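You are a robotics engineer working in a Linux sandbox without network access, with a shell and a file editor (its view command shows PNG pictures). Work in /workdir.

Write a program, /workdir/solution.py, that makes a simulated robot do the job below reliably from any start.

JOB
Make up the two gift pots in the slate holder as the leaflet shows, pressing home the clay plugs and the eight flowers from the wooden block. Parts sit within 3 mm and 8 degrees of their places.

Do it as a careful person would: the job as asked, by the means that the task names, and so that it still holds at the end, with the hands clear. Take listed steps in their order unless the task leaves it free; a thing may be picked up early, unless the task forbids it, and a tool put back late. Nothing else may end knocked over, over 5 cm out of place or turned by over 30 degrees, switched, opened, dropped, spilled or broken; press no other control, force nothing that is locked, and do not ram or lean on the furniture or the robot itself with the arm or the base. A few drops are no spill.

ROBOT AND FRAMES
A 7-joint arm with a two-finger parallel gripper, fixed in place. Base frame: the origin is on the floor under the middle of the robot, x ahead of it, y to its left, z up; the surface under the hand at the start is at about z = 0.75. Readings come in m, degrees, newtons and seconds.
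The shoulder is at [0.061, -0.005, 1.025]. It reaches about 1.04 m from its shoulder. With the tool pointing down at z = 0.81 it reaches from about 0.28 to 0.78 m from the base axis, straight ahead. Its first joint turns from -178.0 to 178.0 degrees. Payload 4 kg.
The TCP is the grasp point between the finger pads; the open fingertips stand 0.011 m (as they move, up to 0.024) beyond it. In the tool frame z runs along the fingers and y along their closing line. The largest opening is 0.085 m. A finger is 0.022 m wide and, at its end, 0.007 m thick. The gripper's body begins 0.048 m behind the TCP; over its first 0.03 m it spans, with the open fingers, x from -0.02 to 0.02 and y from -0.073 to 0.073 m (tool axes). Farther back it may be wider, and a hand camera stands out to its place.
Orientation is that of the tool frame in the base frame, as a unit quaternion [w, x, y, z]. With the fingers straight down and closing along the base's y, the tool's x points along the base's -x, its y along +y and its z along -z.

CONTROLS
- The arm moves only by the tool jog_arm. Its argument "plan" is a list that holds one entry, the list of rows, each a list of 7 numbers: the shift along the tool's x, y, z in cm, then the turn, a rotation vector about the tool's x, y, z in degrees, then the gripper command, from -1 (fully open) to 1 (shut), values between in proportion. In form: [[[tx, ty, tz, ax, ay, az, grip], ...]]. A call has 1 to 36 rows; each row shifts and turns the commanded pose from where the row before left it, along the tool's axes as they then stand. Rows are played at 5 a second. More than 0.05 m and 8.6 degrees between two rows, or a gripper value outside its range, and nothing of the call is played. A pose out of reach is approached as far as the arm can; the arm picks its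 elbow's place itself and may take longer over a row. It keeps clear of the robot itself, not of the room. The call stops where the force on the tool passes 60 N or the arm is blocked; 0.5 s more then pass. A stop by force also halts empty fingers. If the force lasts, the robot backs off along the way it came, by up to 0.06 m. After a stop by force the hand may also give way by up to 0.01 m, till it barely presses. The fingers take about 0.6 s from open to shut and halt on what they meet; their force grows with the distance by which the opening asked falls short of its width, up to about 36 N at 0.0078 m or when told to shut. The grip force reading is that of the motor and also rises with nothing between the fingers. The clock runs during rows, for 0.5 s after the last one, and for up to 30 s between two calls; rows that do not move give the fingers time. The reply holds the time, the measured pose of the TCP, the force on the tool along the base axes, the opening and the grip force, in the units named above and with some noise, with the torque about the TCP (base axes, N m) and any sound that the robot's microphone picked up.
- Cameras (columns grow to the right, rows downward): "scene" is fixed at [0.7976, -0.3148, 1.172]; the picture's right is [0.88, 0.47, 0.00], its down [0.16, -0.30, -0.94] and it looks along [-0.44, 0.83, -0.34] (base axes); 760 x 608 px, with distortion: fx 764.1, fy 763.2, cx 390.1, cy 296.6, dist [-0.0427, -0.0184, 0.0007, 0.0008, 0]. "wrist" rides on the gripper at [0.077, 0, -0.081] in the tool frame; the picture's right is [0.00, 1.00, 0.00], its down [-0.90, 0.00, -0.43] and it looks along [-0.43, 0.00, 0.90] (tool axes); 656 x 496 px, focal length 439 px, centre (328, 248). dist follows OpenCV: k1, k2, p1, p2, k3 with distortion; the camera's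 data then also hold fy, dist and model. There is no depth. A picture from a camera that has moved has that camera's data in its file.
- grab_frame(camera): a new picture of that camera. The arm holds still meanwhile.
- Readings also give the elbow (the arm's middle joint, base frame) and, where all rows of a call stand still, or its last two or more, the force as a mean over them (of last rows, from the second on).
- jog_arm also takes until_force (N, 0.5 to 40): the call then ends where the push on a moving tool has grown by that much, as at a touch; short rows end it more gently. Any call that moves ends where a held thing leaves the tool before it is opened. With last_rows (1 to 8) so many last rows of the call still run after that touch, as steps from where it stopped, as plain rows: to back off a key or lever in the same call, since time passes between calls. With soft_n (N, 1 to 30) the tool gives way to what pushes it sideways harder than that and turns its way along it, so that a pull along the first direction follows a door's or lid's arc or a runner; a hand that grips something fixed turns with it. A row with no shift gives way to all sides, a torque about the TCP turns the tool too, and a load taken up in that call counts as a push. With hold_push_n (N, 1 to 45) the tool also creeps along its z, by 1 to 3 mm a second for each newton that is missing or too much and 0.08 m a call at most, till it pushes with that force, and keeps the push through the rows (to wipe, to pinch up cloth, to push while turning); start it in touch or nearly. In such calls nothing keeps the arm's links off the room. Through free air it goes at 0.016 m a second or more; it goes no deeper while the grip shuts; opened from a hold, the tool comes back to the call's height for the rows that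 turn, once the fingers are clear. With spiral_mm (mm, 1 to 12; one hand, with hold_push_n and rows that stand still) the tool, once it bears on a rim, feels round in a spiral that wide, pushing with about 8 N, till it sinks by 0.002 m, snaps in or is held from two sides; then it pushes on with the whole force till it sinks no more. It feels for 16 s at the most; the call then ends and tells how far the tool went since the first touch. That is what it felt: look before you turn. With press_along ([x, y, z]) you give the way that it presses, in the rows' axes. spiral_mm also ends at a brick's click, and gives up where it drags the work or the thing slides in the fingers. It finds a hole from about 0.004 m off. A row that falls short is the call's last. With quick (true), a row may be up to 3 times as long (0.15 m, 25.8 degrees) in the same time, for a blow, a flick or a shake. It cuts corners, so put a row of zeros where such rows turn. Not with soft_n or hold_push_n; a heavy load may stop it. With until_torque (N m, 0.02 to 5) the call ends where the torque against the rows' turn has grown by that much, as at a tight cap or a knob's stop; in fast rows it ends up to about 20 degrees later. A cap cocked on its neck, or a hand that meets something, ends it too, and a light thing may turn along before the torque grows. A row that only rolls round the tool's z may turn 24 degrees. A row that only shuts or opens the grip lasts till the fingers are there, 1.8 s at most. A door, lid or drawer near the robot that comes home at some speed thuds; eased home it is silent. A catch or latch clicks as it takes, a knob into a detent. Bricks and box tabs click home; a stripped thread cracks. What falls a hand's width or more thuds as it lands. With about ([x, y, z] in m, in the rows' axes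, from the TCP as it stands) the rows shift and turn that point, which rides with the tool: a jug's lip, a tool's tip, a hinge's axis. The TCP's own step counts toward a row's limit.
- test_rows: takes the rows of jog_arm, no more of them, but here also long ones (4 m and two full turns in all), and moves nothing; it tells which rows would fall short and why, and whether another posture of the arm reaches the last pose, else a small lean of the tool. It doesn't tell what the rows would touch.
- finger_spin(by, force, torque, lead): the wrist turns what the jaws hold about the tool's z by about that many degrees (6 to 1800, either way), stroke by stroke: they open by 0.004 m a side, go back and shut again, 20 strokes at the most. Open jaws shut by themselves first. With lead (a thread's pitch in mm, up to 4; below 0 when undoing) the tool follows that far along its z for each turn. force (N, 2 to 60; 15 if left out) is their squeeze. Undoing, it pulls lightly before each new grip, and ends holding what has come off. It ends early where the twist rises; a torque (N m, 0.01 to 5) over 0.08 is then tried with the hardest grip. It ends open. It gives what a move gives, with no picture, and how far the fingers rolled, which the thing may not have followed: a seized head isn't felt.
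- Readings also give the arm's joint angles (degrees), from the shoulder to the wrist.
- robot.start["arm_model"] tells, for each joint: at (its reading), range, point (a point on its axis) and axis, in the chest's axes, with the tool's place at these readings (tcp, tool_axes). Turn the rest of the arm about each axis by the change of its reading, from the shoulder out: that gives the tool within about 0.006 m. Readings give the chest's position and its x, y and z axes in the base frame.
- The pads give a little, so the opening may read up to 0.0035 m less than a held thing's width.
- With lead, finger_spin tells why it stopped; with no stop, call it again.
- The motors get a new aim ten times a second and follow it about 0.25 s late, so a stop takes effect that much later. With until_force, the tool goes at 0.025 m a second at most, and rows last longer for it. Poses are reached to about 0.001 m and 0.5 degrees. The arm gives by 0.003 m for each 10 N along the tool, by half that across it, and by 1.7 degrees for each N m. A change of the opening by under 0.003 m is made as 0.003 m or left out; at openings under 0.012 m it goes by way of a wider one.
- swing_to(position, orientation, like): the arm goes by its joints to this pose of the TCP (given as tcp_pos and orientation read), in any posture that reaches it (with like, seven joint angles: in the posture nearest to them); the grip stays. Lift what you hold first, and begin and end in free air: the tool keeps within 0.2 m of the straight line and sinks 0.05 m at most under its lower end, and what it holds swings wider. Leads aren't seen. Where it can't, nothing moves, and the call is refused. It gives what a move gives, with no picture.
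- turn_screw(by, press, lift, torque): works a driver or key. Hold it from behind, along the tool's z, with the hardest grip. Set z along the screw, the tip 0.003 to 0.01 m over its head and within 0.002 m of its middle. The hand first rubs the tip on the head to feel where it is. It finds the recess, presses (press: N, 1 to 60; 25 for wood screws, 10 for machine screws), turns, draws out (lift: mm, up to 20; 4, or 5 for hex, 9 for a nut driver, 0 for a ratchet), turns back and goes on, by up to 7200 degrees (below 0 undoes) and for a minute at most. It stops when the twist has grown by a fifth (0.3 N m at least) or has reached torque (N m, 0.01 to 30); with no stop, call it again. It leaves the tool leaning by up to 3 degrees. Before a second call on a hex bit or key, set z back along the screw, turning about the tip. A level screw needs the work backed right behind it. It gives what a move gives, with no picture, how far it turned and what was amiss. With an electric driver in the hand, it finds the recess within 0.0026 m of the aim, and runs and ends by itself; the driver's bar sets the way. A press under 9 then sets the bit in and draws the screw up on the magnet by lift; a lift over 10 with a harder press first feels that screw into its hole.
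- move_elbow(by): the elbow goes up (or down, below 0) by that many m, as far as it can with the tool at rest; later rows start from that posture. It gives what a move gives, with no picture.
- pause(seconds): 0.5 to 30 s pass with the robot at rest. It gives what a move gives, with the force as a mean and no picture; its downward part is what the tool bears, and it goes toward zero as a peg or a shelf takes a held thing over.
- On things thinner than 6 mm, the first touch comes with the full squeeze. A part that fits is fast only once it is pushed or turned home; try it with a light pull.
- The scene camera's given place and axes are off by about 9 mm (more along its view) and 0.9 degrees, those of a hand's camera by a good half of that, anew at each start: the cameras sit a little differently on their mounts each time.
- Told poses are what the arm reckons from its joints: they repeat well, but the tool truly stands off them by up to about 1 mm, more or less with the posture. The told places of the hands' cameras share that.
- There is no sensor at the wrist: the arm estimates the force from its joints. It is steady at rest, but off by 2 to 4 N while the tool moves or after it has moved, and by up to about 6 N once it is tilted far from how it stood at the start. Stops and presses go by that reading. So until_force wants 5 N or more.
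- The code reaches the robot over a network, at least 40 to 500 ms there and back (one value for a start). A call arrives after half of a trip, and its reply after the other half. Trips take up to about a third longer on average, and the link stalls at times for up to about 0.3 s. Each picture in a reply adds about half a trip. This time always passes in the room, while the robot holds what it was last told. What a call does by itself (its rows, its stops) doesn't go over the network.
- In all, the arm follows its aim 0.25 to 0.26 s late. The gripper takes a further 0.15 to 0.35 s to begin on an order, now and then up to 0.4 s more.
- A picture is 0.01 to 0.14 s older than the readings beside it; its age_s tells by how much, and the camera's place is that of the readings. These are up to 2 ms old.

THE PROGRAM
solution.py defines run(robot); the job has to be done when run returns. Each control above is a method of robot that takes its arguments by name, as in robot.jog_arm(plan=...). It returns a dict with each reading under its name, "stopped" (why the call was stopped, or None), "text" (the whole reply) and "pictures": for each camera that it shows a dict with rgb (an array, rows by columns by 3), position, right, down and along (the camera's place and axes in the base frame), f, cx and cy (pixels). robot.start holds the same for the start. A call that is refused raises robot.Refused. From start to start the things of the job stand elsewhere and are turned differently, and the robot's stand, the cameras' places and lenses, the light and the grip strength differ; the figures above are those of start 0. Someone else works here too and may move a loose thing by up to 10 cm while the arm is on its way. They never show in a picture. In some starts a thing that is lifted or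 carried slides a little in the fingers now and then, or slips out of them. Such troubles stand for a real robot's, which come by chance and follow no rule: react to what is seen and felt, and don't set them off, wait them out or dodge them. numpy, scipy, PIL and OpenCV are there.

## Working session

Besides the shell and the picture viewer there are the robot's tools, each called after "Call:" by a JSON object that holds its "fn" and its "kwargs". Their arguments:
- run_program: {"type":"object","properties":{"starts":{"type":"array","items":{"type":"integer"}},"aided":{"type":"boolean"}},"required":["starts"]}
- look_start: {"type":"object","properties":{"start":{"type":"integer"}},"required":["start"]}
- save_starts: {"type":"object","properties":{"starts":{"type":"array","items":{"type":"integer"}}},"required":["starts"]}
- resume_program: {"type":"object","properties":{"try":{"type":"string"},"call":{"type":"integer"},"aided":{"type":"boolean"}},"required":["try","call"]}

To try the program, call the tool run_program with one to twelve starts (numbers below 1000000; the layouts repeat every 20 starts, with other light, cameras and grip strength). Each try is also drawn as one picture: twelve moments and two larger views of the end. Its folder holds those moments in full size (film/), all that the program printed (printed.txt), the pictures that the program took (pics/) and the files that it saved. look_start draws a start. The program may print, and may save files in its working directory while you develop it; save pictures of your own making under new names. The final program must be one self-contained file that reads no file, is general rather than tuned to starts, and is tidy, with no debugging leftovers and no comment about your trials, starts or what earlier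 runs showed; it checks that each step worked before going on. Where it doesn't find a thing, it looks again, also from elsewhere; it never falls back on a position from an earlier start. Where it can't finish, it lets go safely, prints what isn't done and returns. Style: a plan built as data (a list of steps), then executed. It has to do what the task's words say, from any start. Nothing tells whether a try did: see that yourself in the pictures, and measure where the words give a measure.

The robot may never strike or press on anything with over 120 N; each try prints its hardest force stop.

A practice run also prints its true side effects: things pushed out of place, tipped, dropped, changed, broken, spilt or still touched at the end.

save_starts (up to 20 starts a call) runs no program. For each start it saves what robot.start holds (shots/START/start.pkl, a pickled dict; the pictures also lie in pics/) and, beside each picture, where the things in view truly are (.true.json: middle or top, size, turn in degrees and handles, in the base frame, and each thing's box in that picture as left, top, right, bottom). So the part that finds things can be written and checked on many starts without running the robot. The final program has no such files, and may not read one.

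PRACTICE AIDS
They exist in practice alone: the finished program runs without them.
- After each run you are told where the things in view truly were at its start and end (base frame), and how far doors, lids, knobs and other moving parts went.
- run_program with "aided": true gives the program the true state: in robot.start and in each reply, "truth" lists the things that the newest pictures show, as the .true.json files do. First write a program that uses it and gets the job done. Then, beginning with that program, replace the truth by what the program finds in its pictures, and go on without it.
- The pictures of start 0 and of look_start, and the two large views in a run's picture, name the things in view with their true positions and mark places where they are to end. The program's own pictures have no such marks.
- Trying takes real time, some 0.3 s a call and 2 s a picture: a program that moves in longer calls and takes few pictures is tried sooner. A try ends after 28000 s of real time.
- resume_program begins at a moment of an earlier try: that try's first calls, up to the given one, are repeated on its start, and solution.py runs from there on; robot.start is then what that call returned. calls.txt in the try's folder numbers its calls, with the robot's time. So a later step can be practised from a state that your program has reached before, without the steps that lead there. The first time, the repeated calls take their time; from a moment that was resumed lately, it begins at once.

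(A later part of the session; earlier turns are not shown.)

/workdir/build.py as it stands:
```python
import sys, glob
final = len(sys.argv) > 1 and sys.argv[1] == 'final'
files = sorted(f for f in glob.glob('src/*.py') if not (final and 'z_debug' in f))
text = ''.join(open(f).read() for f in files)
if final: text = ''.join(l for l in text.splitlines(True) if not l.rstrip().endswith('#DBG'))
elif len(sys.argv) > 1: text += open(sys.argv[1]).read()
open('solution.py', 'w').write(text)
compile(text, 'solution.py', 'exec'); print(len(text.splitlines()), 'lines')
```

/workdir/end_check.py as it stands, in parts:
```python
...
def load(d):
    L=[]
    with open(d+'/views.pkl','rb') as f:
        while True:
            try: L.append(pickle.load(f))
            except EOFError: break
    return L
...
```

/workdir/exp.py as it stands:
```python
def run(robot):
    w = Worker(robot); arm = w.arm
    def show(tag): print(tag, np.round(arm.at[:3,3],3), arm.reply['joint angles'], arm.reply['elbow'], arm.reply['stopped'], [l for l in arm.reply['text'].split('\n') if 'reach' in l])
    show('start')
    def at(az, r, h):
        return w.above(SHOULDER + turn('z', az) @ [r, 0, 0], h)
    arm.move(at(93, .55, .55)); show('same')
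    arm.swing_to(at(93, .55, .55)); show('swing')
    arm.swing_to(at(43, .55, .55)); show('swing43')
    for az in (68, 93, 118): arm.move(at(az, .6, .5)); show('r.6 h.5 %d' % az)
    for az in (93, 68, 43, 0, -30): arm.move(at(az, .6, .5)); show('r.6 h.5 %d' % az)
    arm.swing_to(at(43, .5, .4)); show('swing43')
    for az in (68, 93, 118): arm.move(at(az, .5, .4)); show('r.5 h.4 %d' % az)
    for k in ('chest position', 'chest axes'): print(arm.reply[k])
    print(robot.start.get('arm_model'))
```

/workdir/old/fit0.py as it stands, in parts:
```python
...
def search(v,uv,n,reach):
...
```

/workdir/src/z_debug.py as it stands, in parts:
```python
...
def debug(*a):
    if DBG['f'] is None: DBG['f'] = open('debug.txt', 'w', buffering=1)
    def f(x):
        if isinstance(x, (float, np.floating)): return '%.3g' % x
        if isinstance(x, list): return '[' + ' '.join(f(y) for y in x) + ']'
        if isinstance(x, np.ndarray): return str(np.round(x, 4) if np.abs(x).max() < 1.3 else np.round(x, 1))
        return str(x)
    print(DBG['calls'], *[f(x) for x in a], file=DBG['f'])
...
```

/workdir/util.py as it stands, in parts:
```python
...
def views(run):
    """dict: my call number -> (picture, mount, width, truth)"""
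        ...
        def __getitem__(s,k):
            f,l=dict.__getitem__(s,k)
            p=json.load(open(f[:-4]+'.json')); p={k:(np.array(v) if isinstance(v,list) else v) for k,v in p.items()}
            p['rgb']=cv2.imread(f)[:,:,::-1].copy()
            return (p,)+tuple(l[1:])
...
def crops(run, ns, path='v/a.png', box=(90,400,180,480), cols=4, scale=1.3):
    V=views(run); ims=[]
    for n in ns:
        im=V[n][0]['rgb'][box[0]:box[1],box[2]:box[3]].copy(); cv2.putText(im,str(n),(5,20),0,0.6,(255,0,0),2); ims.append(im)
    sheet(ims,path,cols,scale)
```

```bash
cd /workdir && grep -n "" runs/032_start101/debug.txt | sed -n '396,700p' | cut -c1-200 | awk 'NR<40 || /=====|SETBACK|depth|head|skew|strays/' ; ls runs/032_start101/pics | head -100 | tr '\n' ' '; cat util.py
```

```text
396:245 depth 18.3 snap 0
397:246 strays 0.000829 10 0.000829
398:247   jog 476 [304.2 310.3 887.1] F [-0.2 -0.4 -0.3] w 27.6 g 0 J3 21 J7 -68.6
399:248   jog 478 [303.1 309.  951.5] F [1.2 0.1 -2.8] w 27.6 g 0 J3 22 J7 -71.7
400:249 head 1
401:250   jog 479 [303.2 308.9 951.4] F [1.2 0 -2.8] w 0 g 33.8 J3 22 J7 -71.7
402:250 choose [0.3029 0.31   0.9082] roll 8.09 lean 0.000115 gap 0.0121 cost 0.481
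403:251   jog 484 [303.1 310.4 968.2] F [-1.3 0 -2.4] w 0 g 33.8 J3 3.1 J7 9.4
404:252   direct 0.556 searched 0.905
405:252 fit brown plug [0.3153 0.3097 0.8033] yaw 39.8 tilt 0.1 score 0.905 err [-0.7 0.7 1.3] 2.76 0
406:253   jog 486 [300.4 306.3 919.3] F [1.4 -0.5 0.1] w 0 g 33.5 J3 5.4 J7 10.6
407:254   jog 487 [300.8 308.4 907.3] F [1.1 0.2 1.8] w 0 g 33.6 J3 5.3 J7 10.6
408:255   jog 488 [300.8 306.9 907.4] F [1.5 1.3 3] w 0 g 33.7 J3 5.3 J7 10.7
409:256   jog 490 [300.9 307.5 907.1] F [1.5 -0.3 6.7] w 0 g 33.7 J3 5.2 J7 10.9
410:257   jog 491 [300.5 308.3 907. ] F [2.7 0.1 9.1] w 0 g 33.6 J3 5.2 J7 10.3
411:258   jog 492 [301.  307.3 906.8] F [2 -0.1 11.2] w 0 g 33.7 J3 5.2 J7 10.7
412:259   jog 493 [301.2 308.  906.5] F [1.9 -0.4 14.8] w 0 g 33 J3 5.2 J7 10.6
413:260   jog 494 [300.8 307.5 906.4] F [1.6 -0.1 16.6] w 0 g 33.4 J3 5.2 J7 10.5
414:261   jog 496 [300.8 307.7 906.3] F [1.4 -0.5 18] w 0 g 34.3 J3 5.2 J7 10.5
415:262   jog 497 [301.5 307.5 906. ] F [1.5 -0.3 20.6] w 0 g 33.5 J3 5 J7 11
416:263   jog 498 [297.3 304.5 958. ] F [0.3 0.5 -1.6] w 0 g 33.4 J3 4.7 J7 9.9
417:263 ===== statice into the brown plug, back right
418:264   jog 500 [297.4 304.5 958. ] F [0.3 0.6 -1.5] w 34.8 g 0.1 J3 4.7 J7 9.9
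419:264 choose [0.492  0.2919 0.8385] roll 11 lean 0.000115 gap 0.0324 cost 4.98
420:265   jog 505 [492.2 292.3 928.1] F [1.3 -0.6 0.3] w 34.8 g 0 J3 11.1 J7 16.8
421:266   direct 0.864 searched 0.864
422:266 fit flower block [0.5303 0.2886 0.7697] yaw 136.4 tilt 0.1 score 0.864 err [-0.7 -0.4 -1.3] 0.442 0
423:267   jog 506 [491.4 291.2 888.1] F [-0.9 0.4 -0.9] w 34.8 g 0.1 J3 10.4 J7 17.1
424:268   jog 510 [491.1 291.3 838.5] F [-0.3 -0.3 -0.1] w 34.8 g 0 J3 9.5 J7 17.7
425:269   jog 512 [491.1 291.3 838.8] F [-0.2 -0.3 -0.1] w 15.6 g 18.8 J3 9.5 J7 17.6
426:270   jog 514 [491.2 291.3 867.2] F [0.5 -0.7 -2.2] w 15.6 g 18.9 J3 9.6 J7 17.1
427:271 hold statice sprig [-0.2 0.2 74.8] change [0 0 0] 0.000115 truth in hand [0.8 0.2 41.2] mine [-0.1 0.1 40.8] tilt 1
428:271 choose [0.3203 0.3241 0.892 ] roll 18.5 lean 0.000115 gap 0.00365 cost 4.62
429:271 choose [0.4203 0.3741 1.    ] roll 23.7 lean 0.000115 gap 0.121 cost 0.867
430:272   jog 518 [420.5 374.3 999.5] F [0.9 1.2 -1.5] w 15.6 g 18.6 J3 4.1 J7 25.7
431:273 hold statice sprig [-0.2 0.2 74.8] change [0 0 0] 0.000115 truth in hand [0.8 2.6 40.5] mine [-0.1 0.1 40.8] tilt 5
432:273 tip [326.2 247.1] [12.2 -1. ] gain 25.3 level 0.378
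433:273 hold statice sprig [0.3 4.6 74.7] change [0.5 4.4 -0.2] 4.26 truth in hand [0.8 2.6 40.5] mine [0.1 2 40.8] tilt 5
434:273 choose [0.3197 0.3241 0.8919] roll 18.5 lean 2.93 gap 0.00338 cost 5.03
441:277 strays -0.716 0 0.926
450:282 depth 14.1 snap 1
453:285 head 1
454:285 ===== cotton boll into the green plug, middle
478:299 strays -0.293 1 0.553
488:305 depth 13.6 snap 1
491:308 head 1
492:308 ===== straw flower into the brown plug, middle
516:322 strays -0.305 0 0.445
525:327 depth 14.3 snap 1
528:330 head 1
529:330 ===== see that the white pot faces the front
537:334 skew -1.04
538:334 ===== see that the blue pot faces the front
546:338 skew 6.24
560:348 skew 0.29
561:348 ===== clear the hand
000_scene.json 000_scene.png 000_wrist.json 000_wrist.png 005_wrist.json 005_wrist.png 009_wrist.json 009_wrist.png 012_wrist.json 012_wrist.png 018_wrist.json 018_wrist.png 021_wrist.json 021_wrist.png 025_wrist.json 025_wrist.png 027_wrist.json 027_wrist.png 032_wrist.json 032_wrist.png 039_wrist.json 039_wrist.png 049_wrist.json 049_wrist.png 057_wrist.json 057_wrist.png 066_wrist.json 066_wrist.png 073_wrist.json 073_wrist.png 080_wrist.json 080_wrist.png 084_wrist.json 084_wrist.png 091_wrist.json 091_wrist.png 098_wrist.json 098_wrist.png 102_wrist.json 102_wrist.png 109_wrist.json 109_wrist.png 115_wrist.json 115_wrist.png 119_wrist.json 119_wrist.png 131_wrist.json 131_wrist.png 134_wrist.json 134_wrist.png 141_wrist.json 141_wrist.png 148_wrist.json 148_wrist.png 151_wrist.json 151_wrist.png 162_wrist.json 162_wrist.png 165_wrist.json 165_wrist.png 171_wrist.json 171_wrist.png 173_wrist.json 173_wrist.png 176_wrist.json 176_wrist.png 178_wrist.json 178_wrist.png 187_wrist.json 187_wrist.png 191_wrist.json 191_wrist.png 196_wrist.json 196_wrist.png 199_wrist.json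 199_wrist.png 201_wrist.json 201_wrist.png 203_wrist.json 203_wrist.png 213_wrist.json 213_wrist.png 216_wrist.json 216_wrist.png 221_wrist.json 221_wrist.png 224_wrist.json 224_wrist.png 226_wrist.json 226_wrist.png 228_wrist.json 228_wrist.png 236_wrist.json 236_wrist.png 240_wrist.json 240_wrist.png 245_wrist.json 245_wrist.png 247_wrist.json 247_wrist.png import cv2, numpy as np
def sheet(ims, path, cols=3, scale=1.0):
    ims=[cv2.resize(i,None,fx=scale,fy=scale,interpolation=cv2.INTER_AREA if scale<1 else cv2.INTER_CUBIC) for i in ims]
    h=max(i.shape[0] for i in ims); w=max(i.shape[1] for i in ims)
    rows=(len(ims)+cols-1)//cols
    out=np.zeros((rows*h,cols*w,3),np.uint8)
    for k,i in enumerate(ims):
        if i.ndim==2: i=np.dstack([i]*3)
        out[k//cols*h:k//cols*h+i.shape[0],k%cols*w:k%cols*w+i.shape[1]]=i
    cv2.imwrite(path,out[:,:,::-1])
import glob, json
def pics(run, cam='wrist'):
    out=[]
    for f in sorted(glob.glob(f'runs/{run}/pics/*_{cam}.png')):
        p=json.load(open(f[:-4]+'.json')); p={k:(np.array(v) if isinstance(v,list) else v) for k,v in p.items()}
        p['rgb']=cv2.imread(f)[:,:,::-1].copy(); p['n']=int(f.split('/')[-1].split('_')[0]); out.append(p)
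    return out
def truth(start):
    T={}
    for c in ['scene','wrist']:
        for t in json.load(open(f'shots/{start%20}/pics/000_{c}.true.json'))['things']: T.setdefault(t['name'],{})[tuple(t['centre'])]=t
    return {k:list(v.values()) for k,v in T.items()}
import pickle
def log(run):
    return pickle.load(open(f'runs/{run}/log.pkl','rb'))
def things(L):
    T={}
    for l in L:
        for t in l[2]: T.setdefault(t['name'],{})[tuple(t['centre'])]=t
    return {k:list(v.values()) for k,v in T.items()}
def views(run):
    """dict: my call number -> (picture, mount, width, truth)"""
    L=[]
    with open(f'runs/{run}/views.pkl','rb') as f:
        while True:
            try: L.append(pickle.load(f))
            except EOFError: break
    files=sorted(glob.glob(f'runs/{run}/pics/*_wrist.png'), key=lambda f:int(f.split('/')[-1].split('_')[0]))[1:]
    class D(dict):
        def __getitem__(s,k):
            f,l=dict.__getitem__(s,k)
            p=json.load(open(f[:-4]+'.json')); p={k:(np.array(v) if isinstance(v,list) else v) for k,v in p.items()}
            p['rgb']=cv2.imread(f)[:,:,::-1].copy()
            return (p,)+tuple(l[1:])
    if len(files)!=len(L): print('count differs',len(files),len(L))
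    return D({l[0]:(f,l) for f,l in zip(files,L)})
def crops(run, ns, path='v/a.png', box=(90,400,180,480), cols=4, scale=1.3):
    V=views(run); ims=[]
    for n in ns:
        im=V[n][0]['rgb'][box[0]:box[1],box[2]:box[3]].copy(); cv2.putText(im,str(n),(5,20),0,0.6,(255,0,0),2); ims.append(im)
    sheet(ims,path,cols,scale)
```

```bash
cd /workdir && python3 -c "
from util import *
V=views('032_start101')
print(sorted(V.keys())[-30:])
crops('032_start101',[231,233,235,246,249,252,275,338],box=(60,420,150,510),cols=4,scale=1.3)
for n in [229,231,233,235,246,249,252,266,275,max(V.keys())]:
    print(n,[(t['name'][6:9],t['centre'],t['tilt'],t['yaw']) for t in V[n][3] if 'statice' in t['name'] and t['centre'][0]<0.4],[(t['centre'],t['yaw']) for t in V[n][3] if 'brown clay' in t['name']])
"
```

```text
[233, 235, 246, 249, 252, 266, 271, 273, 275, 277, 285, 288, 293, 295, 297, 299, 308, 311, 316, 318, 320, 322, 330, 333, 334, 337, 338, 347, 348, 354]
229 [('sta', [0.326, 0.298, 0.851], 0, -26.0)] [([0.318, 0.311, 0.802], 152.0)]
231 [('sta', [0.253, 0.411, 0.961], 2, -102.0), ('sta', [0.326, 0.298, 0.851], 0, -26.0)] [([0.318, 0.311, 0.802], 152.0)]
233 [('sta', [0.304, 0.311, 0.91], 2, -102.0), ('sta', [0.326, 0.298, 0.851], 0, -26.0)] [([0.318, 0.311, 0.802], 152.0)]
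235 [('sta', [0.304, 0.309, 0.873], 3, -98.0), ('sta', [0.326, 0.298, 0.851], 0, -26.0)] [([0.318, 0.311, 0.802], 152.0)]
246 [('sta', [0.302, 0.308, 0.85], 8, -95.0), ('sta', [0.322, 0.296, 0.852], 3, -21.0)] [([0.315, 0.309, 0.803], 156.0)]
249 [('sta', [0.304, 0.309, 0.851], 7, -95.0), ('sta', [0.325, 0.297, 0.851], 0, -20.0)] [([0.316, 0.309, 0.802], 157.0)]
252 [('sta', [0.304, 0.309, 0.851], 7, -95.0), ('sta', [0.325, 0.297, 0.851], 0, -20.0)] [([0.316, 0.309, 0.802], 157.0)]
266 [('sta', [0.303, 0.305, 0.851], 7, -92.0), ('sta', [0.325, 0.298, 0.851], 0, -20.0)] [([0.316, 0.309, 0.802], 157.0)]
275 [('sta', [0.303, 0.305, 0.851], 7, -92.0), ('sta', [0.321, 0.325, 0.912], 2, 19.0), ('sta', [0.325, 0.298, 0.851], 0, -20.0)] [([0.316, 0.309, 0.802], 157.0)]
354 [('sta', [0.302, 0.305, 0.851], 8, -96.0), ('sta', [0.323, 0.323, 0.851], 0, 11.0), ('sta', [0.323, 0.297, 0.851], 0, -26.0)] [([0.316, 0.309, 0.802], 152.0)]
```

View /workdir/v/a.png

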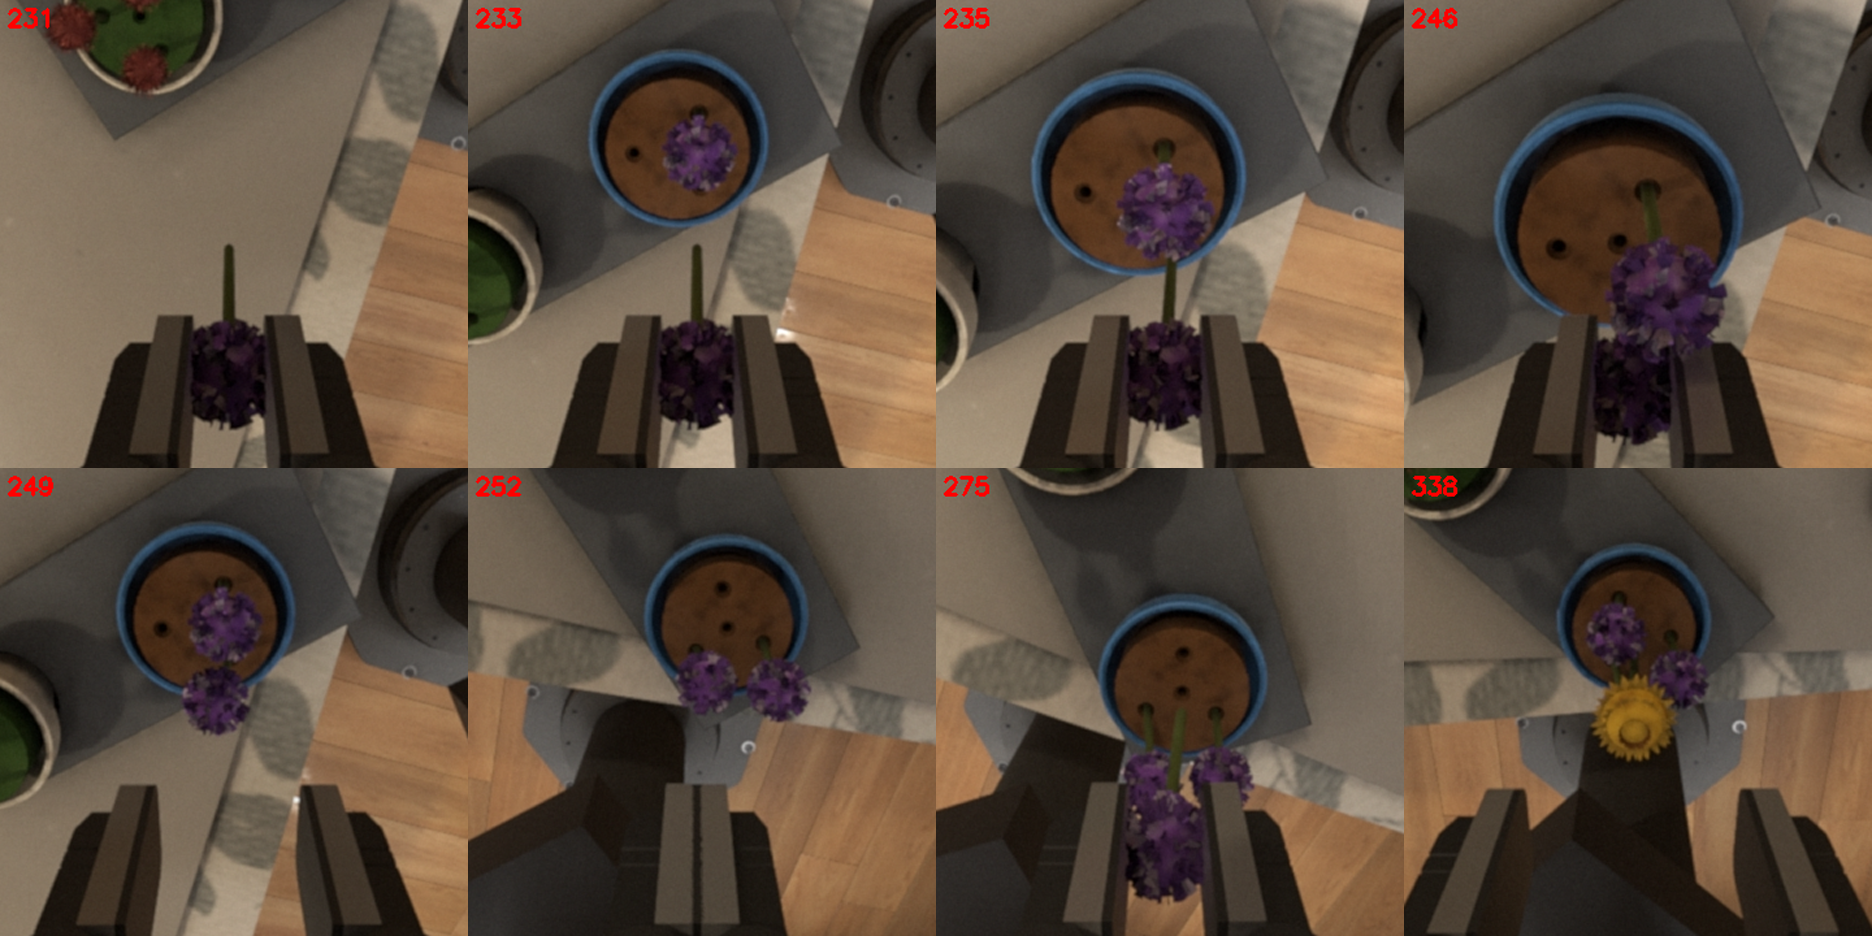

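```bash
cd /workdir && for d in runs/0{1,2,3}*; do [ -f $d/debug.txt ] || continue; n=$(grep -c "depth .* snap" $d/debug.txt); z=$(grep "depth .* snap 0" $d/debug.txt | tr '\n' ';'); echo "$(basename $d) $n $z"; done | awk '$2>0' | column -t | head -90
```

```text
bash: column: command not found
```

```bash
cd /workdir && python3 - <<'E'
import json,glob,collections
C=collections.Counter()
for f in glob.glob('shots/*/pics/000_*.true.json'):
    for t in json.load(open(f))['things']:
        if t['name'].startswith('wired'): C[(t['name'][:12],t.get('tilt'))]+=1
print(sorted(C.items(),key=str))
from util import *
C=collections.Counter()
for d in sorted(glob.glob('runs/030_*')):
    V=views(d[5:])
    ks=sorted(V.keys())
    import pickle
    for k in ks[:14]:
        for t in dict.__getitem__(V,k)[1][3]:
            if t['name'].startswith('wired'): C[(t['name'][:12],t.get('tilt'))]+=1
print(sorted(C.items(),key=str))
E
```

```text
[(('wired bunny ', 1), 120), (('wired cotton', 1), 34), (('wired cotton', 2), 6), (('wired static', 0), 8), (('wired static', 1), 112), (('wired straw ', 1), 30), (('wired straw ', 2), 10)]
[(('wired bunny ', 1), 402), (('wired cotton', 1), 112), (('wired cotton', 2), 22), (('wired static', 0), 42), (('wired static', 1), 360), (('wired straw ', 1), 98), (('wired straw ', 2), 36)]
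```

```bash
cd /workdir && for d in runs/0{1,2,3}*; do [ -f $d/debug.txt ] || continue; n=$(grep -c "depth .* snap" $d/debug.txt); z=$(grep "depth .* snap 0" $d/debug.txt | tr '\n' ';'); echo "$(basename $d) $n $z"; done | awk '$2>0' | head -90
```

```text
011_start61 8 
011_start62 6 
011_start63 8 
011_start64 8 
011_start65 8 
017_start66 8 
018_start67 8 
019_start68 8 
019_start69 6 
019_start70 8 
019_start71 8 
019_start72 8 257 depth 17.9 snap 0;
019_start74 8 
019_start75 8 
019_start76 8 203 depth 18.8 snap 0;
019_start77 8 
019_start78 1 
019_start79 8 
020_start80 2 
023_start80 8 
024_start80 1 176 depth 17.6 snap 0;
025_start81 8 
025_start82 8 
025_start83 8 
025_start84 8 
025_start85 8 
025_start86 8 
025_start89 8 
025_start93 5 250 depth 18 snap 0;
025_start98 8 
026_start87 8 
029_start93 8 
030_start100 8 
030_start102 8 
030_start103 8 
030_start104 8 
030_start105 8 
030_start106 8 
030_start108 8 
030_start109 8 
030_start110 8 
032_start101 8 245 depth 18.3 snap 0;
032_start109 8 
```

```bash
cd /workdir && python3 end_check.py 019 | cut -c1-230; for r in "019_start72 257" "019_start76 203" "024_start80 176"; do set -- $r; echo "--- $1"; awk -v c=$2 '$1>=c-24 && $1<=c+22' runs/$1/debug.txt | grep -v "direct\|choose" | cut -c1-150; done
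```

```text
019_start68 whi 2.0 | blu 1.2 | gre 2.0 +0° | bro 1.2 +0° | bun 1.3 | bun 2.1 | bun 2.0 | sta 1.4 | sta 1.0 | sta 1.3 | cot 2.0 | str 1.2
019_start69 whi 0.3 | blu 0.8 | gre 0.3 -2° | bro 0.8 +1° | bun 1.0 | bun 0.3 | bun 1.0 | sta 0.4 | sta 0.7 | sta 0.3 | cot 131.4 Z-104 T84 | str 169.8 Z-54 T2
019_start70 whi 2.4 | blu 1.8 | gre 2.4 +0° | bro 1.8 +1° | bun 1.6 | bun 2.4 | bun 1.9 | sta 1.8 | sta 1.2 | sta 2.0 | cot 2.4 | str 1.8
019_start71 whi 1.0 | blu 1.4 | gre 1.0 -1° | bro 1.4 +0° | bun 1.0 | bun 1.5 | bun 0.5 | sta 1.4 | sta 1.1 | sta 1.1 | cot 1.0 | str 1.4
019_start72 whi 1.1 | blu 1.9 | gre 1.1 +1° | bro 1.9 -3° | bun 0.8 | bun 0.1 | bun 0.6 | sta 2.0 | sta 1.9 | sta 2.5 | cot 1.1 | str 1.9
019_start74 whi 1.0 | blu 1.1 | gre 1.0 -3° | bro 1.1 +1° | bun 1.7 | bun 0.7 | bun 2.5 | sta 0.9 | sta 1.3 | sta 1.6 | cot 1.0 | str 1.1
019_start75 whi 0.6 | blu 1.9 | gre 0.6 -3° | bro 1.9 +1° | bun 1.9 | bun 0.7 | bun 1.1 | sta 1.7 | sta 1.3 | sta 2.1 | cot 0.6 | str 1.9
019_start76 whi 1.3 | blu 1.0 | gre 1.3 +1° | bro 1.0 +0° | bun 1.4 | bun 1.3 | bun 1.0 | sta 0.6 | sta 1.3 | sta 1.1 | cot 1.3 | str 1.0
019_start77 whi 1.0 | blu 2.3 | gre 1.0 +0° | bro 2.3 +1° | bun 1.6 | bun 1.7 | bun 1.2 | sta 2.1 | sta 2.3 | sta 1.6 | cot 1.0 | str 2.3
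019_start78 whi 0.5 | blu 1.2 | gre 0.5 -2° | bro 1.2 -1° | bun 26.1 | bun 0.1 | bun 26.1 | sta 301.2 Z-53 T1 | sta 277.1 Z-53 T1 | sta 281.6 Z-53 T1 | cot 361.4 Z-54 T2 | str 300.8 Z-54 T2
019_start79 whi 0.4 | blu 0.9 | gre 0.4 +1° | bro 0.9 +2° | bun 0.8 | bun 0.6 | bun 0.6 | sta 1.1 | sta 0.4 | sta 1.5 | cot 0.4 | str 0.9
019_start80 whi 1.6 | blu 396.2 Z-10 | gre 214.5 Z-14 -4° | bro 438.7 Z-14 -31° | bun 203.0 Z-53 T1 | bun 209.7 Z-53 T1 | bun 227.8 Z-53 T1 | sta 175.6 Z-53 T1 | sta 197.3 Z-53 T1 | sta 199.7 Z-53 T1 | cot 272.6 Z-54 T1 | str 135.
--- 019_start72
233   jog 393 [407.2 383.2 957. ] F [-0.2 0.6 0.8] w 30.7 g 0.1 J3 2.4 J7 70.7
234 head 0.923
234 ===== statice into the brown plug, back right
235   jog 394 [407.3 383.2 956.9] F [-0.1 0.7 0.8] w 34.8 g 0.1 J3 2.4 J7 70.7
236   jog 398 [478.8 230.7 937.3] F [-0.9 0.9 0.1] w 34.8 g 0.1 J3 24.5 J7 13.6
237 fit flower block [0.519  0.2271 0.7697] yaw 135.3 tilt 0.1 score 0.896 err [1 -0.9 -1.3] 0.348 0
238   jog 400 [480.4 230.6 887. ] F [-0.3 0.1 1.2] w 34.8 g 0.1 J3 24.7 J7 15.7
239   jog 403 [480.7 230.5 837.7] F [0.3 0.1 1.5] w 34.8 g 0.1 J3 22.7 J7 16.9
240   jog 405 [480.6 230.5 837.8] F [0.3 -0.1 1.5] w 15.1 g 11.8 J3 22.7 J7 16.9
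241 hold statice sprig [-0.4 -0.1 75.6] change [0 0 0] 0.000115 truth in hand [-0.3 -0.8 39.8] mine [-0.5 -0 41.6] tilt 1
242   jog 407 [480.9 230.4 865.9] F [-0.6 -0.2 -0.8] w 15.1 g 12 J3 23.5 J7 15.7
243 hold statice sprig [-0.4 -0.1 75.6] change [0 -0 0] 0.000115 truth in hand [-0.5 -1 39.9] mine [-0.5 -0 41.6] tilt 1
244   jog 410 [ 428.6  292.5 1000.4] F [0.2 0.4 1.3] w 15.1 g 11.6 J3 32.8 J7 -28
245 hold statice sprig [-0.4 -0.1 75.6] change [-0 -0 -0] 0.000115 truth in hand [-0.5 -0.4 40.4] mine [-0.5 -0 41.6] tilt 1
245 tip [324.6 242.6] [-3.2  1.2] gain 29 level 0.449
245 hold statice sprig [-0.9 -1.4 75.6] change [-0.5 -1.3 -0] 1.31 truth in hand [-0.5 -0.4 40.4] mine [-0.7 -0.6 41.6] tilt 1
246   jog 413 [430.3 367.6 951.4] F [-0.6 0.7 0.7] w 15.1 g 11.9 J3 31.7 J7 -33.6
247 hold statice sprig [-0.9 -1.4 75.6] change [-0 0 0] 0.000115 truth in hand [-0.3 -0.5 40.4] mine [-0.7 -0.6 41.6] tilt 1
247 fit brown plug [0.4144 0.3689 0.8021] yaw -33.4 tilt 0.0 score 0.913 err [1.4 -0.1 0.1] -0.417 0
248   jog 415 [430.1 366.4 910.9] F [-0.9 -0.3 0.8] w 15.1 g 12.6 J3 30.3 J7 -32.1
249 hold statice sprig [-0.9 -1.4 75.6] change [0 0 0] 0.000115 truth in hand [-0.1 -0.4 39.9] mine [-0.7 -0.6 41.6] tilt 1
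249 fit brown plug [0.4138 0.3687 0.8023] yaw -33.1 tilt 0.0 score 0.924 err [0.8 -0.3 0.3] -0.0927 0
249 aim [ -1.1   0.6 -19.4]
250   jog 416 [429.1 366.  910.2] F [-0.1 0 0.7] w 15.1 g 12.6 J3 30.3 J7 -32.1
251   jog 418 [429.4 365.9 892.8] F [-0.7 0.4 1.5] w 15.1 g 12 J3 30 J7 -32
252   jog 419 [429.7 366.3 892.5] F [-0.2 -0.4 2.8] w 15.1 g 12.3 J3 29.6 J7 -31.6
253   jog 420 [429.4 366.2 892.3] F [0.1 -0.3 4.6] w 15.1 g 12.3 J3 29.6 J7 -31.6
254   jog 421 [429.7 366.5 891.5] F [-0.4 0 7] w 14.9 g 11.9 J3 29.5 J7 -31.5
255   jog 422 [429.8 366.5 890.8] F [-0.7 0.2 7] w 14.9 g 11.9 J3 29.5 J7 -31.5
256   jog 424 [429.4 366.3 889.7] F [-0.8 -0.3 7.2] w 14.9 g 12.3 J3 29.6 J7 -31.7
257   jog 425 [429.3 366.4 888.4] F [-0.4 -0.3 6.8] w 14.9 g 11.8 J3 29.5 J7 -31.7
257 depth 17.9 snap 0
258   jog 427 [429.1 366.4 888.6] F [-0.5 0.2 0.1] w 31.6 g 0.1 J3 29.5 J7 -31.8
259   jog 429 [428.2 365.  953.9] F [-0.9 0.9 1.1] w 31.6 g 0 J3 30.5 J7 -34.1
260   jog 430 [428.2 365.1 953.9] F [-0.7 0.8 1] w 0 g 22.2 J3 30.5 J7 -34.1
261   jog 433 [428.5 368.2 968.5] F [0.2 0.4 -0.3] w 0 g 21.6 J3 21.5 J7 -5.1
262 fit brown plug [0.4159 0.3692 0.8028] yaw -32.6 tilt 0.0 score 0.893 err [0.9 -0.8 0.8] 5.39 0
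263   jog 435 [431.3 368.8 918.1] F [-0.2 0 1] w 0 g 21.7 J3 21.8 J7 -3.4
264   jog 436 [430.9 369.5 909.5] F [-0.3 0.2 6.2] w 0 g 21.7 J3 21.7 J7 -3.7
265   jog 437 [431.4 368.3 909.3] F [-0.1 0.5 8.1] w 0 g 21.8 J3 21.6 J7 -3.4
266   jog 438 [431.5 369.  909.1] F [0.2 0.4 9.1] w 0 g 22 J3 21.6 J7 -3.4
267   jog 440 [431.  368.3 908.2] F [0.6 0.6 10.1] w 0 g 16.8 J3 21.5 J7 -3.2 heard: snap
268   jog 441 [429.7 367.7 962.5] F [0.5 0.2 1] w 0 g 21.9 J3 21.8 J7 -4.8
269 head 1
269 ===== cotton boll into the green plug, middle
270   jog 443 [429.7 367.7 962.5] F [0.4 0.4 1] w 40 g 0.1 J3 21.8 J7 -4.8
271   jog 446 [593.  259.8 968.4] F [-1.5 1.2 -0.1] w 40 g 0 J3 25.5 J7 0.1
272 fit flower block [0.5189 0.2272 0.769 ] yaw 135.4 tilt 0.1 score 0.886 err [0.9 -0.8 -2] 0.44 0
273   jog 447 [593.4 260.  917.8] F [0.3 0.3 1.5] w 40 g 0.1 J3 24.4 J7 0.9
274   jog 450 [592.  259.1 868.4] F [0.6 0.8 1.2] w 40 g 0.1 J3 25 J7 2.3
275   jog 453 [592.6 259.7 868.9] F [-0.1 0.6 0.4] w 20.4 g 13.5 J3 25.2 J7 2
276 hold cotton boll [0.6 -0.3 107] change [-0 0 0] 0.000115 truth in hand [-1.3 -0.9 53.9] mine [0.4 -0.2 56.3] tilt 1
277   jog 454 [592.3 259.9 896.5] F [0.4 0.2 -1] w 20.4 g 13.8 J3 25.4 J7 1.2
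278 hold cotton boll [0.6 -0.3 107] change [0 -0 0] 0.000115 truth in hand [-1.1 -0.6 53.5] mine [0.4 -0.2 56.3] tilt 1
279   jog 459 [277.2 400.  999.4] F [0.8 1 2] w 20.4 g 13.1 J3 14.9 J7 2
--- 019_start76
179 head 1
179 ===== statice into the brown plug, front
180   jog 311 [291.3 496.1 959. ] F [0.9 0.5 -0.6] w 35.6 g 0 J3 7.1 J7 -72.9
181   jog 315 [510.3 264.3 937.9] F [1.1 -1 -0.2] w 35.6 g 0.2 J3 2.4 J7 -14.4
182 fit flower block [0.4719 0.2668 0.77  ] yaw 137.6 tilt 0.1 score 0.898 err [-0.1 0.8 -1] -0.382 0
183   jog 317 [511.1 264.6 888.3] F [1.1 -1.5 0.5] w 35.6 g 0.1 J3 2.1 J7 -13.9
184   jog 320 [511.5 265.1 837.3] F [1.9 0.2 0.8] w 35.6 g 0.2 J3 1.9 J7 -13.8
185   jog 322 [511.3 264.9 837.7] F [1.6 -0.3 0.7] w 15.1 g 12.3 J3 1.8 J7 -13.7
186 hold statice sprig [-0.8 0.2 75.1] change [0 0 0] 0.000115 truth in hand [-0.5 -0 39.7] mine [-0.6 0.1 41.1] tilt 1
187   jog 325 [511.6 264.9 865.5] F [0.7 -1.5 -0.7] w 15.1 g 11.9 J3 1.8 J7 -13.8
188 hold statice sprig [-0.8 0.2 75.1] change [-0 -0 0] 0.000115 truth in hand [-0.8 -0.1 39.5] mine [-0.6 0.1 41.1] tilt 1
189   jog 329 [ 316.6  420.7 1000.3] F [2 -1 1.8] w 15.1 g 11.6 J3 -9.5 J7 -13.9
190 hold statice sprig [-0.8 0.2 75.1] change [-0 -0 0] 0.000115 truth in hand [-0.6 0.1 40.3] mine [-0.6 0.1 41.1] tilt 2
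190 tip [334.7 255.9] [1.3 1.6] gain 23.5 level 0.385
190 hold statice sprig [-1.5 0.8 75.1] change [-0.7 0.5 -0] 0.85 truth in hand [-0.6 0.1 40.3] mine [-0.9 0.3 41.1] tilt 2
191   jog 332 [342.  419.8 951.2] F [0.4 -2 -0.1] w 15.1 g 11.9 J3 -7.1 J7 -11.3
192 hold statice sprig [-1.5 0.8 75.1] change [0 0 0] 0.000115 truth in hand [-0.1 -0.2 40.2] mine [-0.9 0.3 41.1] tilt 1
192 fit brown plug [0.3511 0.4301 0.8027] yaw -41.7 tilt 0.0 score 0.928 err [0.1 0.1 0.7] 0.325 0
193   jog 334 [341.5 420.9 911.1] F [0.1 -1 0.4] w 15.1 g 11.3 J3 -7 J7 -11.6
194 hold statice sprig [-1.5 0.8 75.1] change [-0 0 0] 0.000115 truth in hand [-0.9 0.2 40.1] mine [-0.9 0.3 41.1] tilt 1
194 fit brown plug [0.3508 0.4299 0.8027] yaw -41.8 tilt 0.0 score 0.922 err [-0.2 -0.1 0.7] 0.216 0
194 aim [  0.5  -0.3 -19.3]
195   jog 335 [341.5 420.9 909.9] F [0.7 -1.5 0.7] w 15.1 g 11.3 J3 -7 J7 -11.6
196   jog 337 [341.  420.3 893.2] F [1.8 -2.4 1] w 15.6 g 11.7 J3 -6.9 J7 -11.8
197   jog 338 [340.9 420.2 892.6] F [1.9 -1.8 2.3] w 15.6 g 11.6 J3 -6.9 J7 -11.8
198   jog 340 [342.  420.7 892. ] F [1 -1.9 4.5] w 15.1 g 11.9 J3 -7.1 J7 -11.6
199   jog 341 [341.5 421.  891.8] F [1.6 -1.5 5.9] w 15.1 g 12 J3 -6.9 J7 -11.9
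200   jog 342 [341.8 420.6 891.2] F [1.3 -1 7] w 15.1 g 11.6 J3 -6.9 J7 -11.7
201   jog 343 [341.6 421.  890.6] F [1.2 -1.6 7.9] w 14.8 g 11.1 J3 -7 J7 -11.8
202   jog 345 [341.4 420.3 888.9] F [1.4 -1.6 8.5] w 14.8 g 10.7 J3 -6.9 J7 -11.8
203   jog 346 [341.3 421.1 887.4] F [1.4 -2.2 8.1] w 14.8 g 11.1 J3 -6.9 J7 -11.8
203 depth 18.8 snap 0
204   jog 349 [341.6 420.9 888. ] F [1.4 -1.6 0.2] w 31.7 g 0.1 J3 -7 J7 -11.8
205   jog 351 [341.1 419.5 953.3] F [1.1 -1.2 0.4] w 31.7 g 0.1 J3 -7.5 J7 -11.3
206   jog 352 [341.1 419.5 953.2] F [0.9 -1.3 0.4] w 0 g 22.1 J3 -7.5 J7 -11.3
207   jog 354 [340.6 418.4 968. ] F [0.1 -1.5 1.2] w 0 g 21.9 J3 -6.8 J7 -14
208 fit brown plug [0.3508 0.4302 0.803 ] yaw -43.0 tilt 0.1 score 0.938 err [-0.2 0.2 1] 0.00838 0
209   jog 356 [340.1 419.3 919.5] F [2.5 -1.3 1.6] w 0 g 22.1 J3 -6.7 J7 -14.6
210   jog 358 [341.2 420.1 909.2] F [1.7 -1.2 6.7] w 0 g 17.1 J3 -6.6 J7 -14.7
211   jog 359 [341.2 419.7 909. ] F [0.7 -0.9 8.3] w 0 g 17.1 J3 -6.7 J7 -14.5
212   jog 360 [340.7 419.4 908.3] F [1.2 -0.6 8.2] w 0 g 16.6 J3 -6.7 J7 -14.6 heard: snap
213   jog 362 [340.2 418.6 962.9] F [1.4 -1.8 -0.4] w 0 g 21.5 J3 -7.1 J7 -14
214 head 1
214 ===== statice into the brown plug, back left
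215   jog 364 [340.3 418.6 963. ] F [1.4 -1.8 -0.3] w 34.8 g 0 J3 -7.1 J7 -14
216   jog 368 [443.9 191.4 938.1] F [0.6 -1.3 -0.3] w 34.8 g 0 J3 2.5 J7 -10
217 fit flower block [0.4725 0.2671 0.7706] yaw 137.7 tilt 0.1 score 0.893 err [0.5 1.1 -0.4] -0.28 0
218   jog 369 [443.8 190.5 889.1] F [1.9 -0.5 0.4] w 34.8 g 0.1 J3 2.4 J7 -10.3
219   jog 373 [444.5 192.4 838.8] F [1.4 -1 1.2] w 34.8 g 0.1 J3 1.8 J7 -9.8
220   jog 376 [444.4 192.4 838.7] F [1.4 -1 1.1] w 15.1 g 13.2 J3 1.8 J7 -9.8
221 hold statice sprig [-0.4 0.2 75.5] change [0 0 0] 0.000115 truth in hand [-1.7 1.1 40.7] mine [-0.5 0.1 41.5] tilt 2
222   jog 378 [444.2 192.5 866.6] F [1.7 -2.5 0.4] w 15.1 g 13.2 J3 1.9 J7 -10
223 hold statice sprig [-0.4 0.2 75.5] change [-0 0 0] 0.000115 truth in hand [-1.6 1.2 40.6] mine [-0.5 0.1 41.5] tilt 2
224   jog 383 [371.4 394.7 999.8] F [0.4 -1.2 1.4] w 15.1 g 12.6 J3 -19.9 J7 47
225 hold statice sprig [-0.4 0.2 75.5] change [0 0 -0] 0.000115 truth in hand [-0.8 0.4 40.8] mine [-0.5 0.1 41.5] tilt 2
225 tip [334.6 254.8] [4.1 1.9] gain 12.2 level 0.373
225 hold statice sprig [-1.3 1.8 75.5] change [-0.9 1.7 -0] 1.78 truth in hand [-0.8 0.4 40.8] mine [-0.8 0.8 41.5] tilt 2
--- 024_start80
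152 fit bunny tail [0.5912 0.3242 0.7635] yaw -66.9 tilt 85.0 score 0.697 err [1.2 -0.8 0.5] 17.1 85
153   jog 337 [593.4 317.8 833.9] F [-1.8 0.4 -1.3] w 35.6 g 0.2 J3 0.6 J7 69.1
154   jog 340 [598.5 305.3 785. ] F [-1.6 0.7 0.4] w 35.6 g 0.3 J3 0.7 J7 68.5
155   jog 343 [599.5 305.3 785.8] F [-1.5 -1.3 5.1] w 13.2 g 24.2 J3 0.8 J7 68.4
156   jog 344 [599.5 304.7 804.6] F [-1.2 -1 0.9] w 13.2 g 24.1 J3 0.6 J7 68.9
157   jog 350 [233.6 674.1 955.1] F [0.7 -2.9 -1.2] w 12.8 g 24.9 J3 -22.3 J7 66.7
158 hold bunny tail [61.9 0 8.6] change [0 0 0] 0.000115 truth in hand [28.2 2.8 15.7] mine [26 0 15.7] tilt 125
158 swivel 101 0 [0.207  0.6959 0.809 ] [0.1997 0.7027 0.809 ] [0.2265 0.6776 0.8354] 55.2
159   jog 355 [222.8 681.7 933.8] F [-0.4 -0.4 0.5] w 12.8 g 24.2 J3 1 J7 2 out of reach, approached as far as the arm can: row 13 (row 13: joint 
160   jog 356 [223.4 683.7 930.5] F [-1.1 -2 0.5] w 12.8 g 24.6 J3 1.8 J7 2.1 out of reach, approached as far as the arm can: row 2 (row 2: joint 4 
161   jog 357 [223.1 682.3 929.1] F [-1.2 0.1 -0.4] w 12.8 g 24.3 J3 3.2 J7 0.7 out of reach, approached as far as the arm can: row 1 (row 1: joint 4 
162   jog 359 [222.2 681.5 928.1] F [1.1 -0.3 0.7] w 12.8 g 24.4 J3 2.9 J7 -0.3 out of reach, approached as far as the arm can: row 1 (row 1: joint 4 
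163   jog 362 [221.6 678.2 962.1] F [1.7 -0.7 -0.3] w 12.8 g 25 J3 0.5 J7 1.5
164   jog 364 [221.6 678.9 981.9] F [-0.2 -1.1 0.4] w 12.8 g 25.3 J3 0.8 J7 1.6
165   jog 368 [ 475.3  401.9 1000.7] F [0.4 -0.6 1.8] w 12.8 g 23.8 J3 13.6 J7 0.9
166 hold bunny tail [1.5 0 82.1] change [0 0 0] 0.000115 truth in hand [27.8 3.4 17.8] mine [1.5 0 45.6] tilt 100
166 tip [322.3 233.9] [  25.  -114.9] gain 75.6 level 0.264
166 hold bunny tail [53 8.5 53.2] change [51.4 8.5 -28.9] 58 truth in hand [27.8 3.4 17.8] mine [22.4 3.4 33.8] tilt 100
167   jog 372 [490.3 408.2 977. ] F [-0.6 -2.1 1.2] w 12.8 g 24.9 J3 -20.2 J7 -38.4 out of reach, approached as far as the arm can: row 10 (row 10: jo
168   jog 373 [490.8 408.2 973.6] F [0.8 0.8 0.1] w 12.8 g 24.8 J3 -21.1 J7 -42.2 out of reach, approached as far as the arm can: row 2 (row 2: joint 
169 hold bunny tail [53 8.5 53.2] change [0 0 0] 0.000115 truth in hand [28.2 3.6 17.5] mine [22.4 3.4 33.8] tilt 72
169 fit green plug [0.5034 0.4443 0.8024] yaw -5.1 tilt 0.0 score 0.881 err [0.4 0.3 0.4] 0.892 0
170   jog 377 [512.3 418.8 912.7] F [1.8 -1 -1] w 12.8 g 24.3 J3 -40.5 J7 -62.9
171 hold bunny tail [53 8.5 53.2] change [0 0 0] 0.000115 truth in hand [28.6 3.3 17.7] mine [22.4 3.4 33.8] tilt 43
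171 fit green plug [0.5031 0.4446 0.802 ] yaw -5.5 tilt 0.0 score 0.842 err [0.1 0.6 0] 0.523 0
171 aim [ -1.1   1.3 -22. ]
172   jog 379 [512.2 419.6 910.1] F [1.7 -0.6 -1] w 12.8 g 24.5 J3 -40.5 J7 -62.7
173   jog 382 [512.2 419.3 890.8] F [0.7 -0.7 -0.3] w 12.8 g 24.6 J3 -40 J7 -61.3
174   jog 384 [512.1 419.3 890. ] F [1.1 -0.8 -1.3] w 12.8 g 25.1 J3 -40 J7 -61.3
175   jog 385 [511.8 419.2 888.3] F [0.2 -1 -1.2] w 12.8 g 24.6 J3 -39.7 J7 -61.2
176   jog 386 [512.1 419.5 886.9] F [0.2 -1.4 -1.1] w 12.8 g 25.1 J3 -39.9 J7 -61
176 depth 17.6 snap 0
177   jog 388 [512.1 419.4 886.9] F [0.2 -1.5 -1] w 26 g 0.1 J3 -39.9 J7 -61
178   jog 390 [512.4 419.1 957.2] F [2.8 -1.6 -1.2] w 26 g 0.1 J3 -40.4 J7 -65.8
179 head 0
179 SETBACK the bunny tail does not stand in its hole
180   jog 393 [512.4 419.  956.9] F [2.7 -1.6 -1.2] w 46 g 0.1 J3 -40.4 J7 -65.7
181   jog 394 [512.4 419.  956.9] F [2.7 -1.6 -1.2] w 46 g 0 J3 -40.4 J7 -65.7
181 ===== bunny tail into the green plug, front
182   jog 396 [512.3 419.1 957.1] F [2.3 0.5 0.6] w 46 g 0 J3 -15.5 J7 -57.6 out of reach, approached as far as the arm can: row 1
183   jog 400 [ 619.7  267.1 1052.3] F [0.5 2.6 1] w 46 g 0 J3 17 J7 -77.6
184 fit flower block [0.6441 0.2397 0.7704] yaw 136.1 tilt 0.0 score 0.909 err [1.1 -0.3 -0.6] 0.14 0
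184 rack [cot sta sta str bun sta bun]
185   jog 405 [ 255.4  485.  1051.8] F [0.6 -0.8 1.6] w 46 g 0.1 J3 -1.4 J7 -75.7
186 find bunny tail [0.645 0]
187   jog 408 [ 255.4  485.  1051.8] F [0.8 -1.3 2.1] w 36 g 0.1 J3 -1.5 J7 -75.2
188   jog 412 [505.  383.2 852.7] F [-0.2 -1.6 0.5] w 36 g 0.1 J3 3.1 J7 -69.7
189 fit bunny tail [0.5262 0.3712 0.7632] yaw 150.2 tilt 85.0 score 0.701 err [0.2 0.2 0.2] 28.2 85
190   jog 414 [504.2 383.4 833.3] F [-1.2 0.6 -0.1] w 36 g 0.1 J3 2.8 J7 -68.8
191   jog 416 [504.2 384.  812. ] F [-0.4 -1.2 2.5] w 36 g 0 J3 2.7 J7 -68.5 stopped in row 9: the force on the tool changed by as much as was aske
191 SETBACK something is in the way to the bunny tail
192   jog 418 [504.6 382.7 812.2] F [-0.3 -1.1 1.8] w 55.6 g 0.1 J3 2.7 J7 -68.4
193   jog 421 [505.4 384.5 949.6] F [-1 0.2 0.5] w 56 g 0 J3 3.3 J7 -68.8
193 ===== bunny tail into the green plug, front
194   jog 424 [ 619.6  265.7 1053.6] F [-0.8 -1.4 -0.8] w 56 g 0.1 J3 17.2 J7 -77.6
195 fit flower block [0.6442 0.2398 0.7708] yaw 136.0 tilt 0.0 score 0.909 err [1.2 -0.2 -0.2] 0.0444 0
195 rack [cot sta sta str bun sta bun]
196   jog 428 [ 527.7  370.6 1052.2] F [-2.8 -1.2 1.7] w 56 g 0.2 J3 13.8 J7 -79.3
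197 find bunny tail [0.738 0.737 0]
198   jog 430 [ 527.   370.6 1051.8] F [-1.8 0.5 1.7] w 36 g 0.1 J3 13.8 J7 -79.4
```

```bash
cd /workdir && python3 - <<'E'
from util import *
for r,ks in (('019_start72',(249,262,269)),('019_start76',(194,208,214))):
    V=views(r)
    for n in ks:
        print(r,n,[(t['name'][6:9],t['centre'],t['tilt']) for t in dict.__getitem__(V,n)[1][3] if 'statice' in t['name'] and t['centre'][2]>0.83],[(t['centre'],t['yaw']) for t in dict.__getitem__(V,n)[1][3] if 'brown clay' in t['name']])
E
cat mkexp.py hook_drop.py; grep -h "heard: snap" runs/030_*/debug.txt | awk '{print $7,$8,$9,$10,$13,$14}' | head -5; python3 - <<'E'
import glob,re,numpy as np,collections
# force just before the snap and at it, per flower kind
R=collections.defaultdict(list)
for f in sorted(glob.glob('/workdir/runs/03*/debug.txt')+glob.glob('/workdir/runs/025*/debug.txt')):
    step='';prev=None
    for l in open(f):
        if '=====' in l: step=l.split('===== ')[1].strip()
        m=re.search(r'F \[(\S+) (\S+) (\S+)\] w (\S+) g (\S+)',l)
        if m:
            if 'heard: snap' in l and 'into the' in step: R[step.split(' into')[0]].append((prev,float(m[3]),float(m[5])))
            prev=float(m[3])
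for k,v in R.items():
    v=np.array(v); print(k,len(v),np.percentile(v[:,0],[0,25,50,75,100]),np.percentile(v[:,1],[0,25,50,75,100]),np.percentile(v[:,2],[0,25,50,75,100]))
E
```

```text
019_start72 249 [('sta', [0.406, 0.383, 0.851], 0), ('sta', [0.43, 0.367, 0.871], 1), ('sta', [0.405, 0.357, 0.851], 0)] [([0.413, 0.369, 0.802], -153.0)]
019_start72 262 [('sta', [0.409, 0.383, 0.851], 0), ('sta', [0.429, 0.368, 0.852], 0), ('sta', [0.406, 0.358, 0.851], 0)] [([0.415, 0.37, 0.802], -158.0)]
019_start72 269 [('sta', [0.409, 0.383, 0.851], 0), ('sta', [0.43, 0.368, 0.851], 0), ('sta', [0.406, 0.358, 0.851], 0)] [([0.415, 0.37, 0.802], -158.0)]
019_start76 194 [('sta', [0.341, 0.42, 0.871], 1)] [([0.351, 0.43, 0.802], -162.0)]
019_start76 208 [('sta', [0.34, 0.419, 0.852], 0)] [([0.351, 0.43, 0.802], -163.0)]
019_start76 214 [('sta', [0.34, 0.419, 0.851], 0)] [([0.35, 0.43, 0.802], -163.0)]
"""mkexp.py run call nsteps [hookfile]: exp.py that resumes the program from a step's beginning"""
import sys,os
run,call,n=sys.argv[1],int(sys.argv[2]),int(sys.argv[3])
S=[l for l in open(f'runs/{run}/states.txt') if eval(l)['call']==call][-1]
hook=open(sys.argv[4]).read() if len(sys.argv)>4 else ''
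open('exp.py','w').write(hook+f'''
def run(robot):
    worker, steps = resumed(robot, {S.strip()})
    steps = steps[:{n}]
    while steps and carry_out(worker, *steps[0]):
        steps.pop(0)
    carry_out(worker, "clear the hand", Worker.finish, ())
    print("Not done:", [s[0] for s in steps])
''')
os.system('python3 build.py exp.py')

_sight = Worker.sight_stem; _dropped = set(); _rng = np.random.default_rng(SEED)
def _sight_drop(self, near):
    key = len(self.bench.planted)
    if key not in _dropped:
        _dropped.add(key)
        s = _rng.uniform(0.3, 1.0)
        p = (1 - s) * self.arm.at[:3, 3] + s * near[:3, 3] + _rng.normal(0, 0.03, 3)
        self.travel(pose([*p[:2], 1.0], self.arm.at[:3, :3]))
        debug('PRACTICE DROP at', p)
        self.arm.open_to(0.04); self.arm.open_to(0.006)
        self.check_grip()
    return _sight(self, near)
Worker.sight_stem = _sight_drop
F [-0.4 -2.1 14] g 13.1
F [-0.4 -2.7 15] g 13.1
F [-0.6 -1 10.3] g 14
F [0 -1.1 8.6] g 13.9
F [-0.6 -0.4 8.3] g 13.8
bunny tail 60 [ 5.2   7.1   8.05  8.9  11.  ] [ 5.9  8.2  9.2 10.3 13.8] [11.2 14.3 18.6 21.5 30.2]
statice 57 [ 5.2  7.4  8.   8.7 11.7] [ 5.8  8.   8.6  9.9 12.5] [10.2 14.  16.8 19.5 26.9]
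cotton boll 19 [ 5.6   7.25  8.7   9.1  10.1 ] [ 7.1   8.7   9.6  10.15 13.1 ] [11.7  14.45 16.6  21.4  26.6 ]
straw flower 19 [6.2  7.1  7.9  8.25 9.9 ] [ 7.7   8.55  9.3   9.8  11.3 ] [ 9.   13.85 17.2  21.   27.6 ]
```

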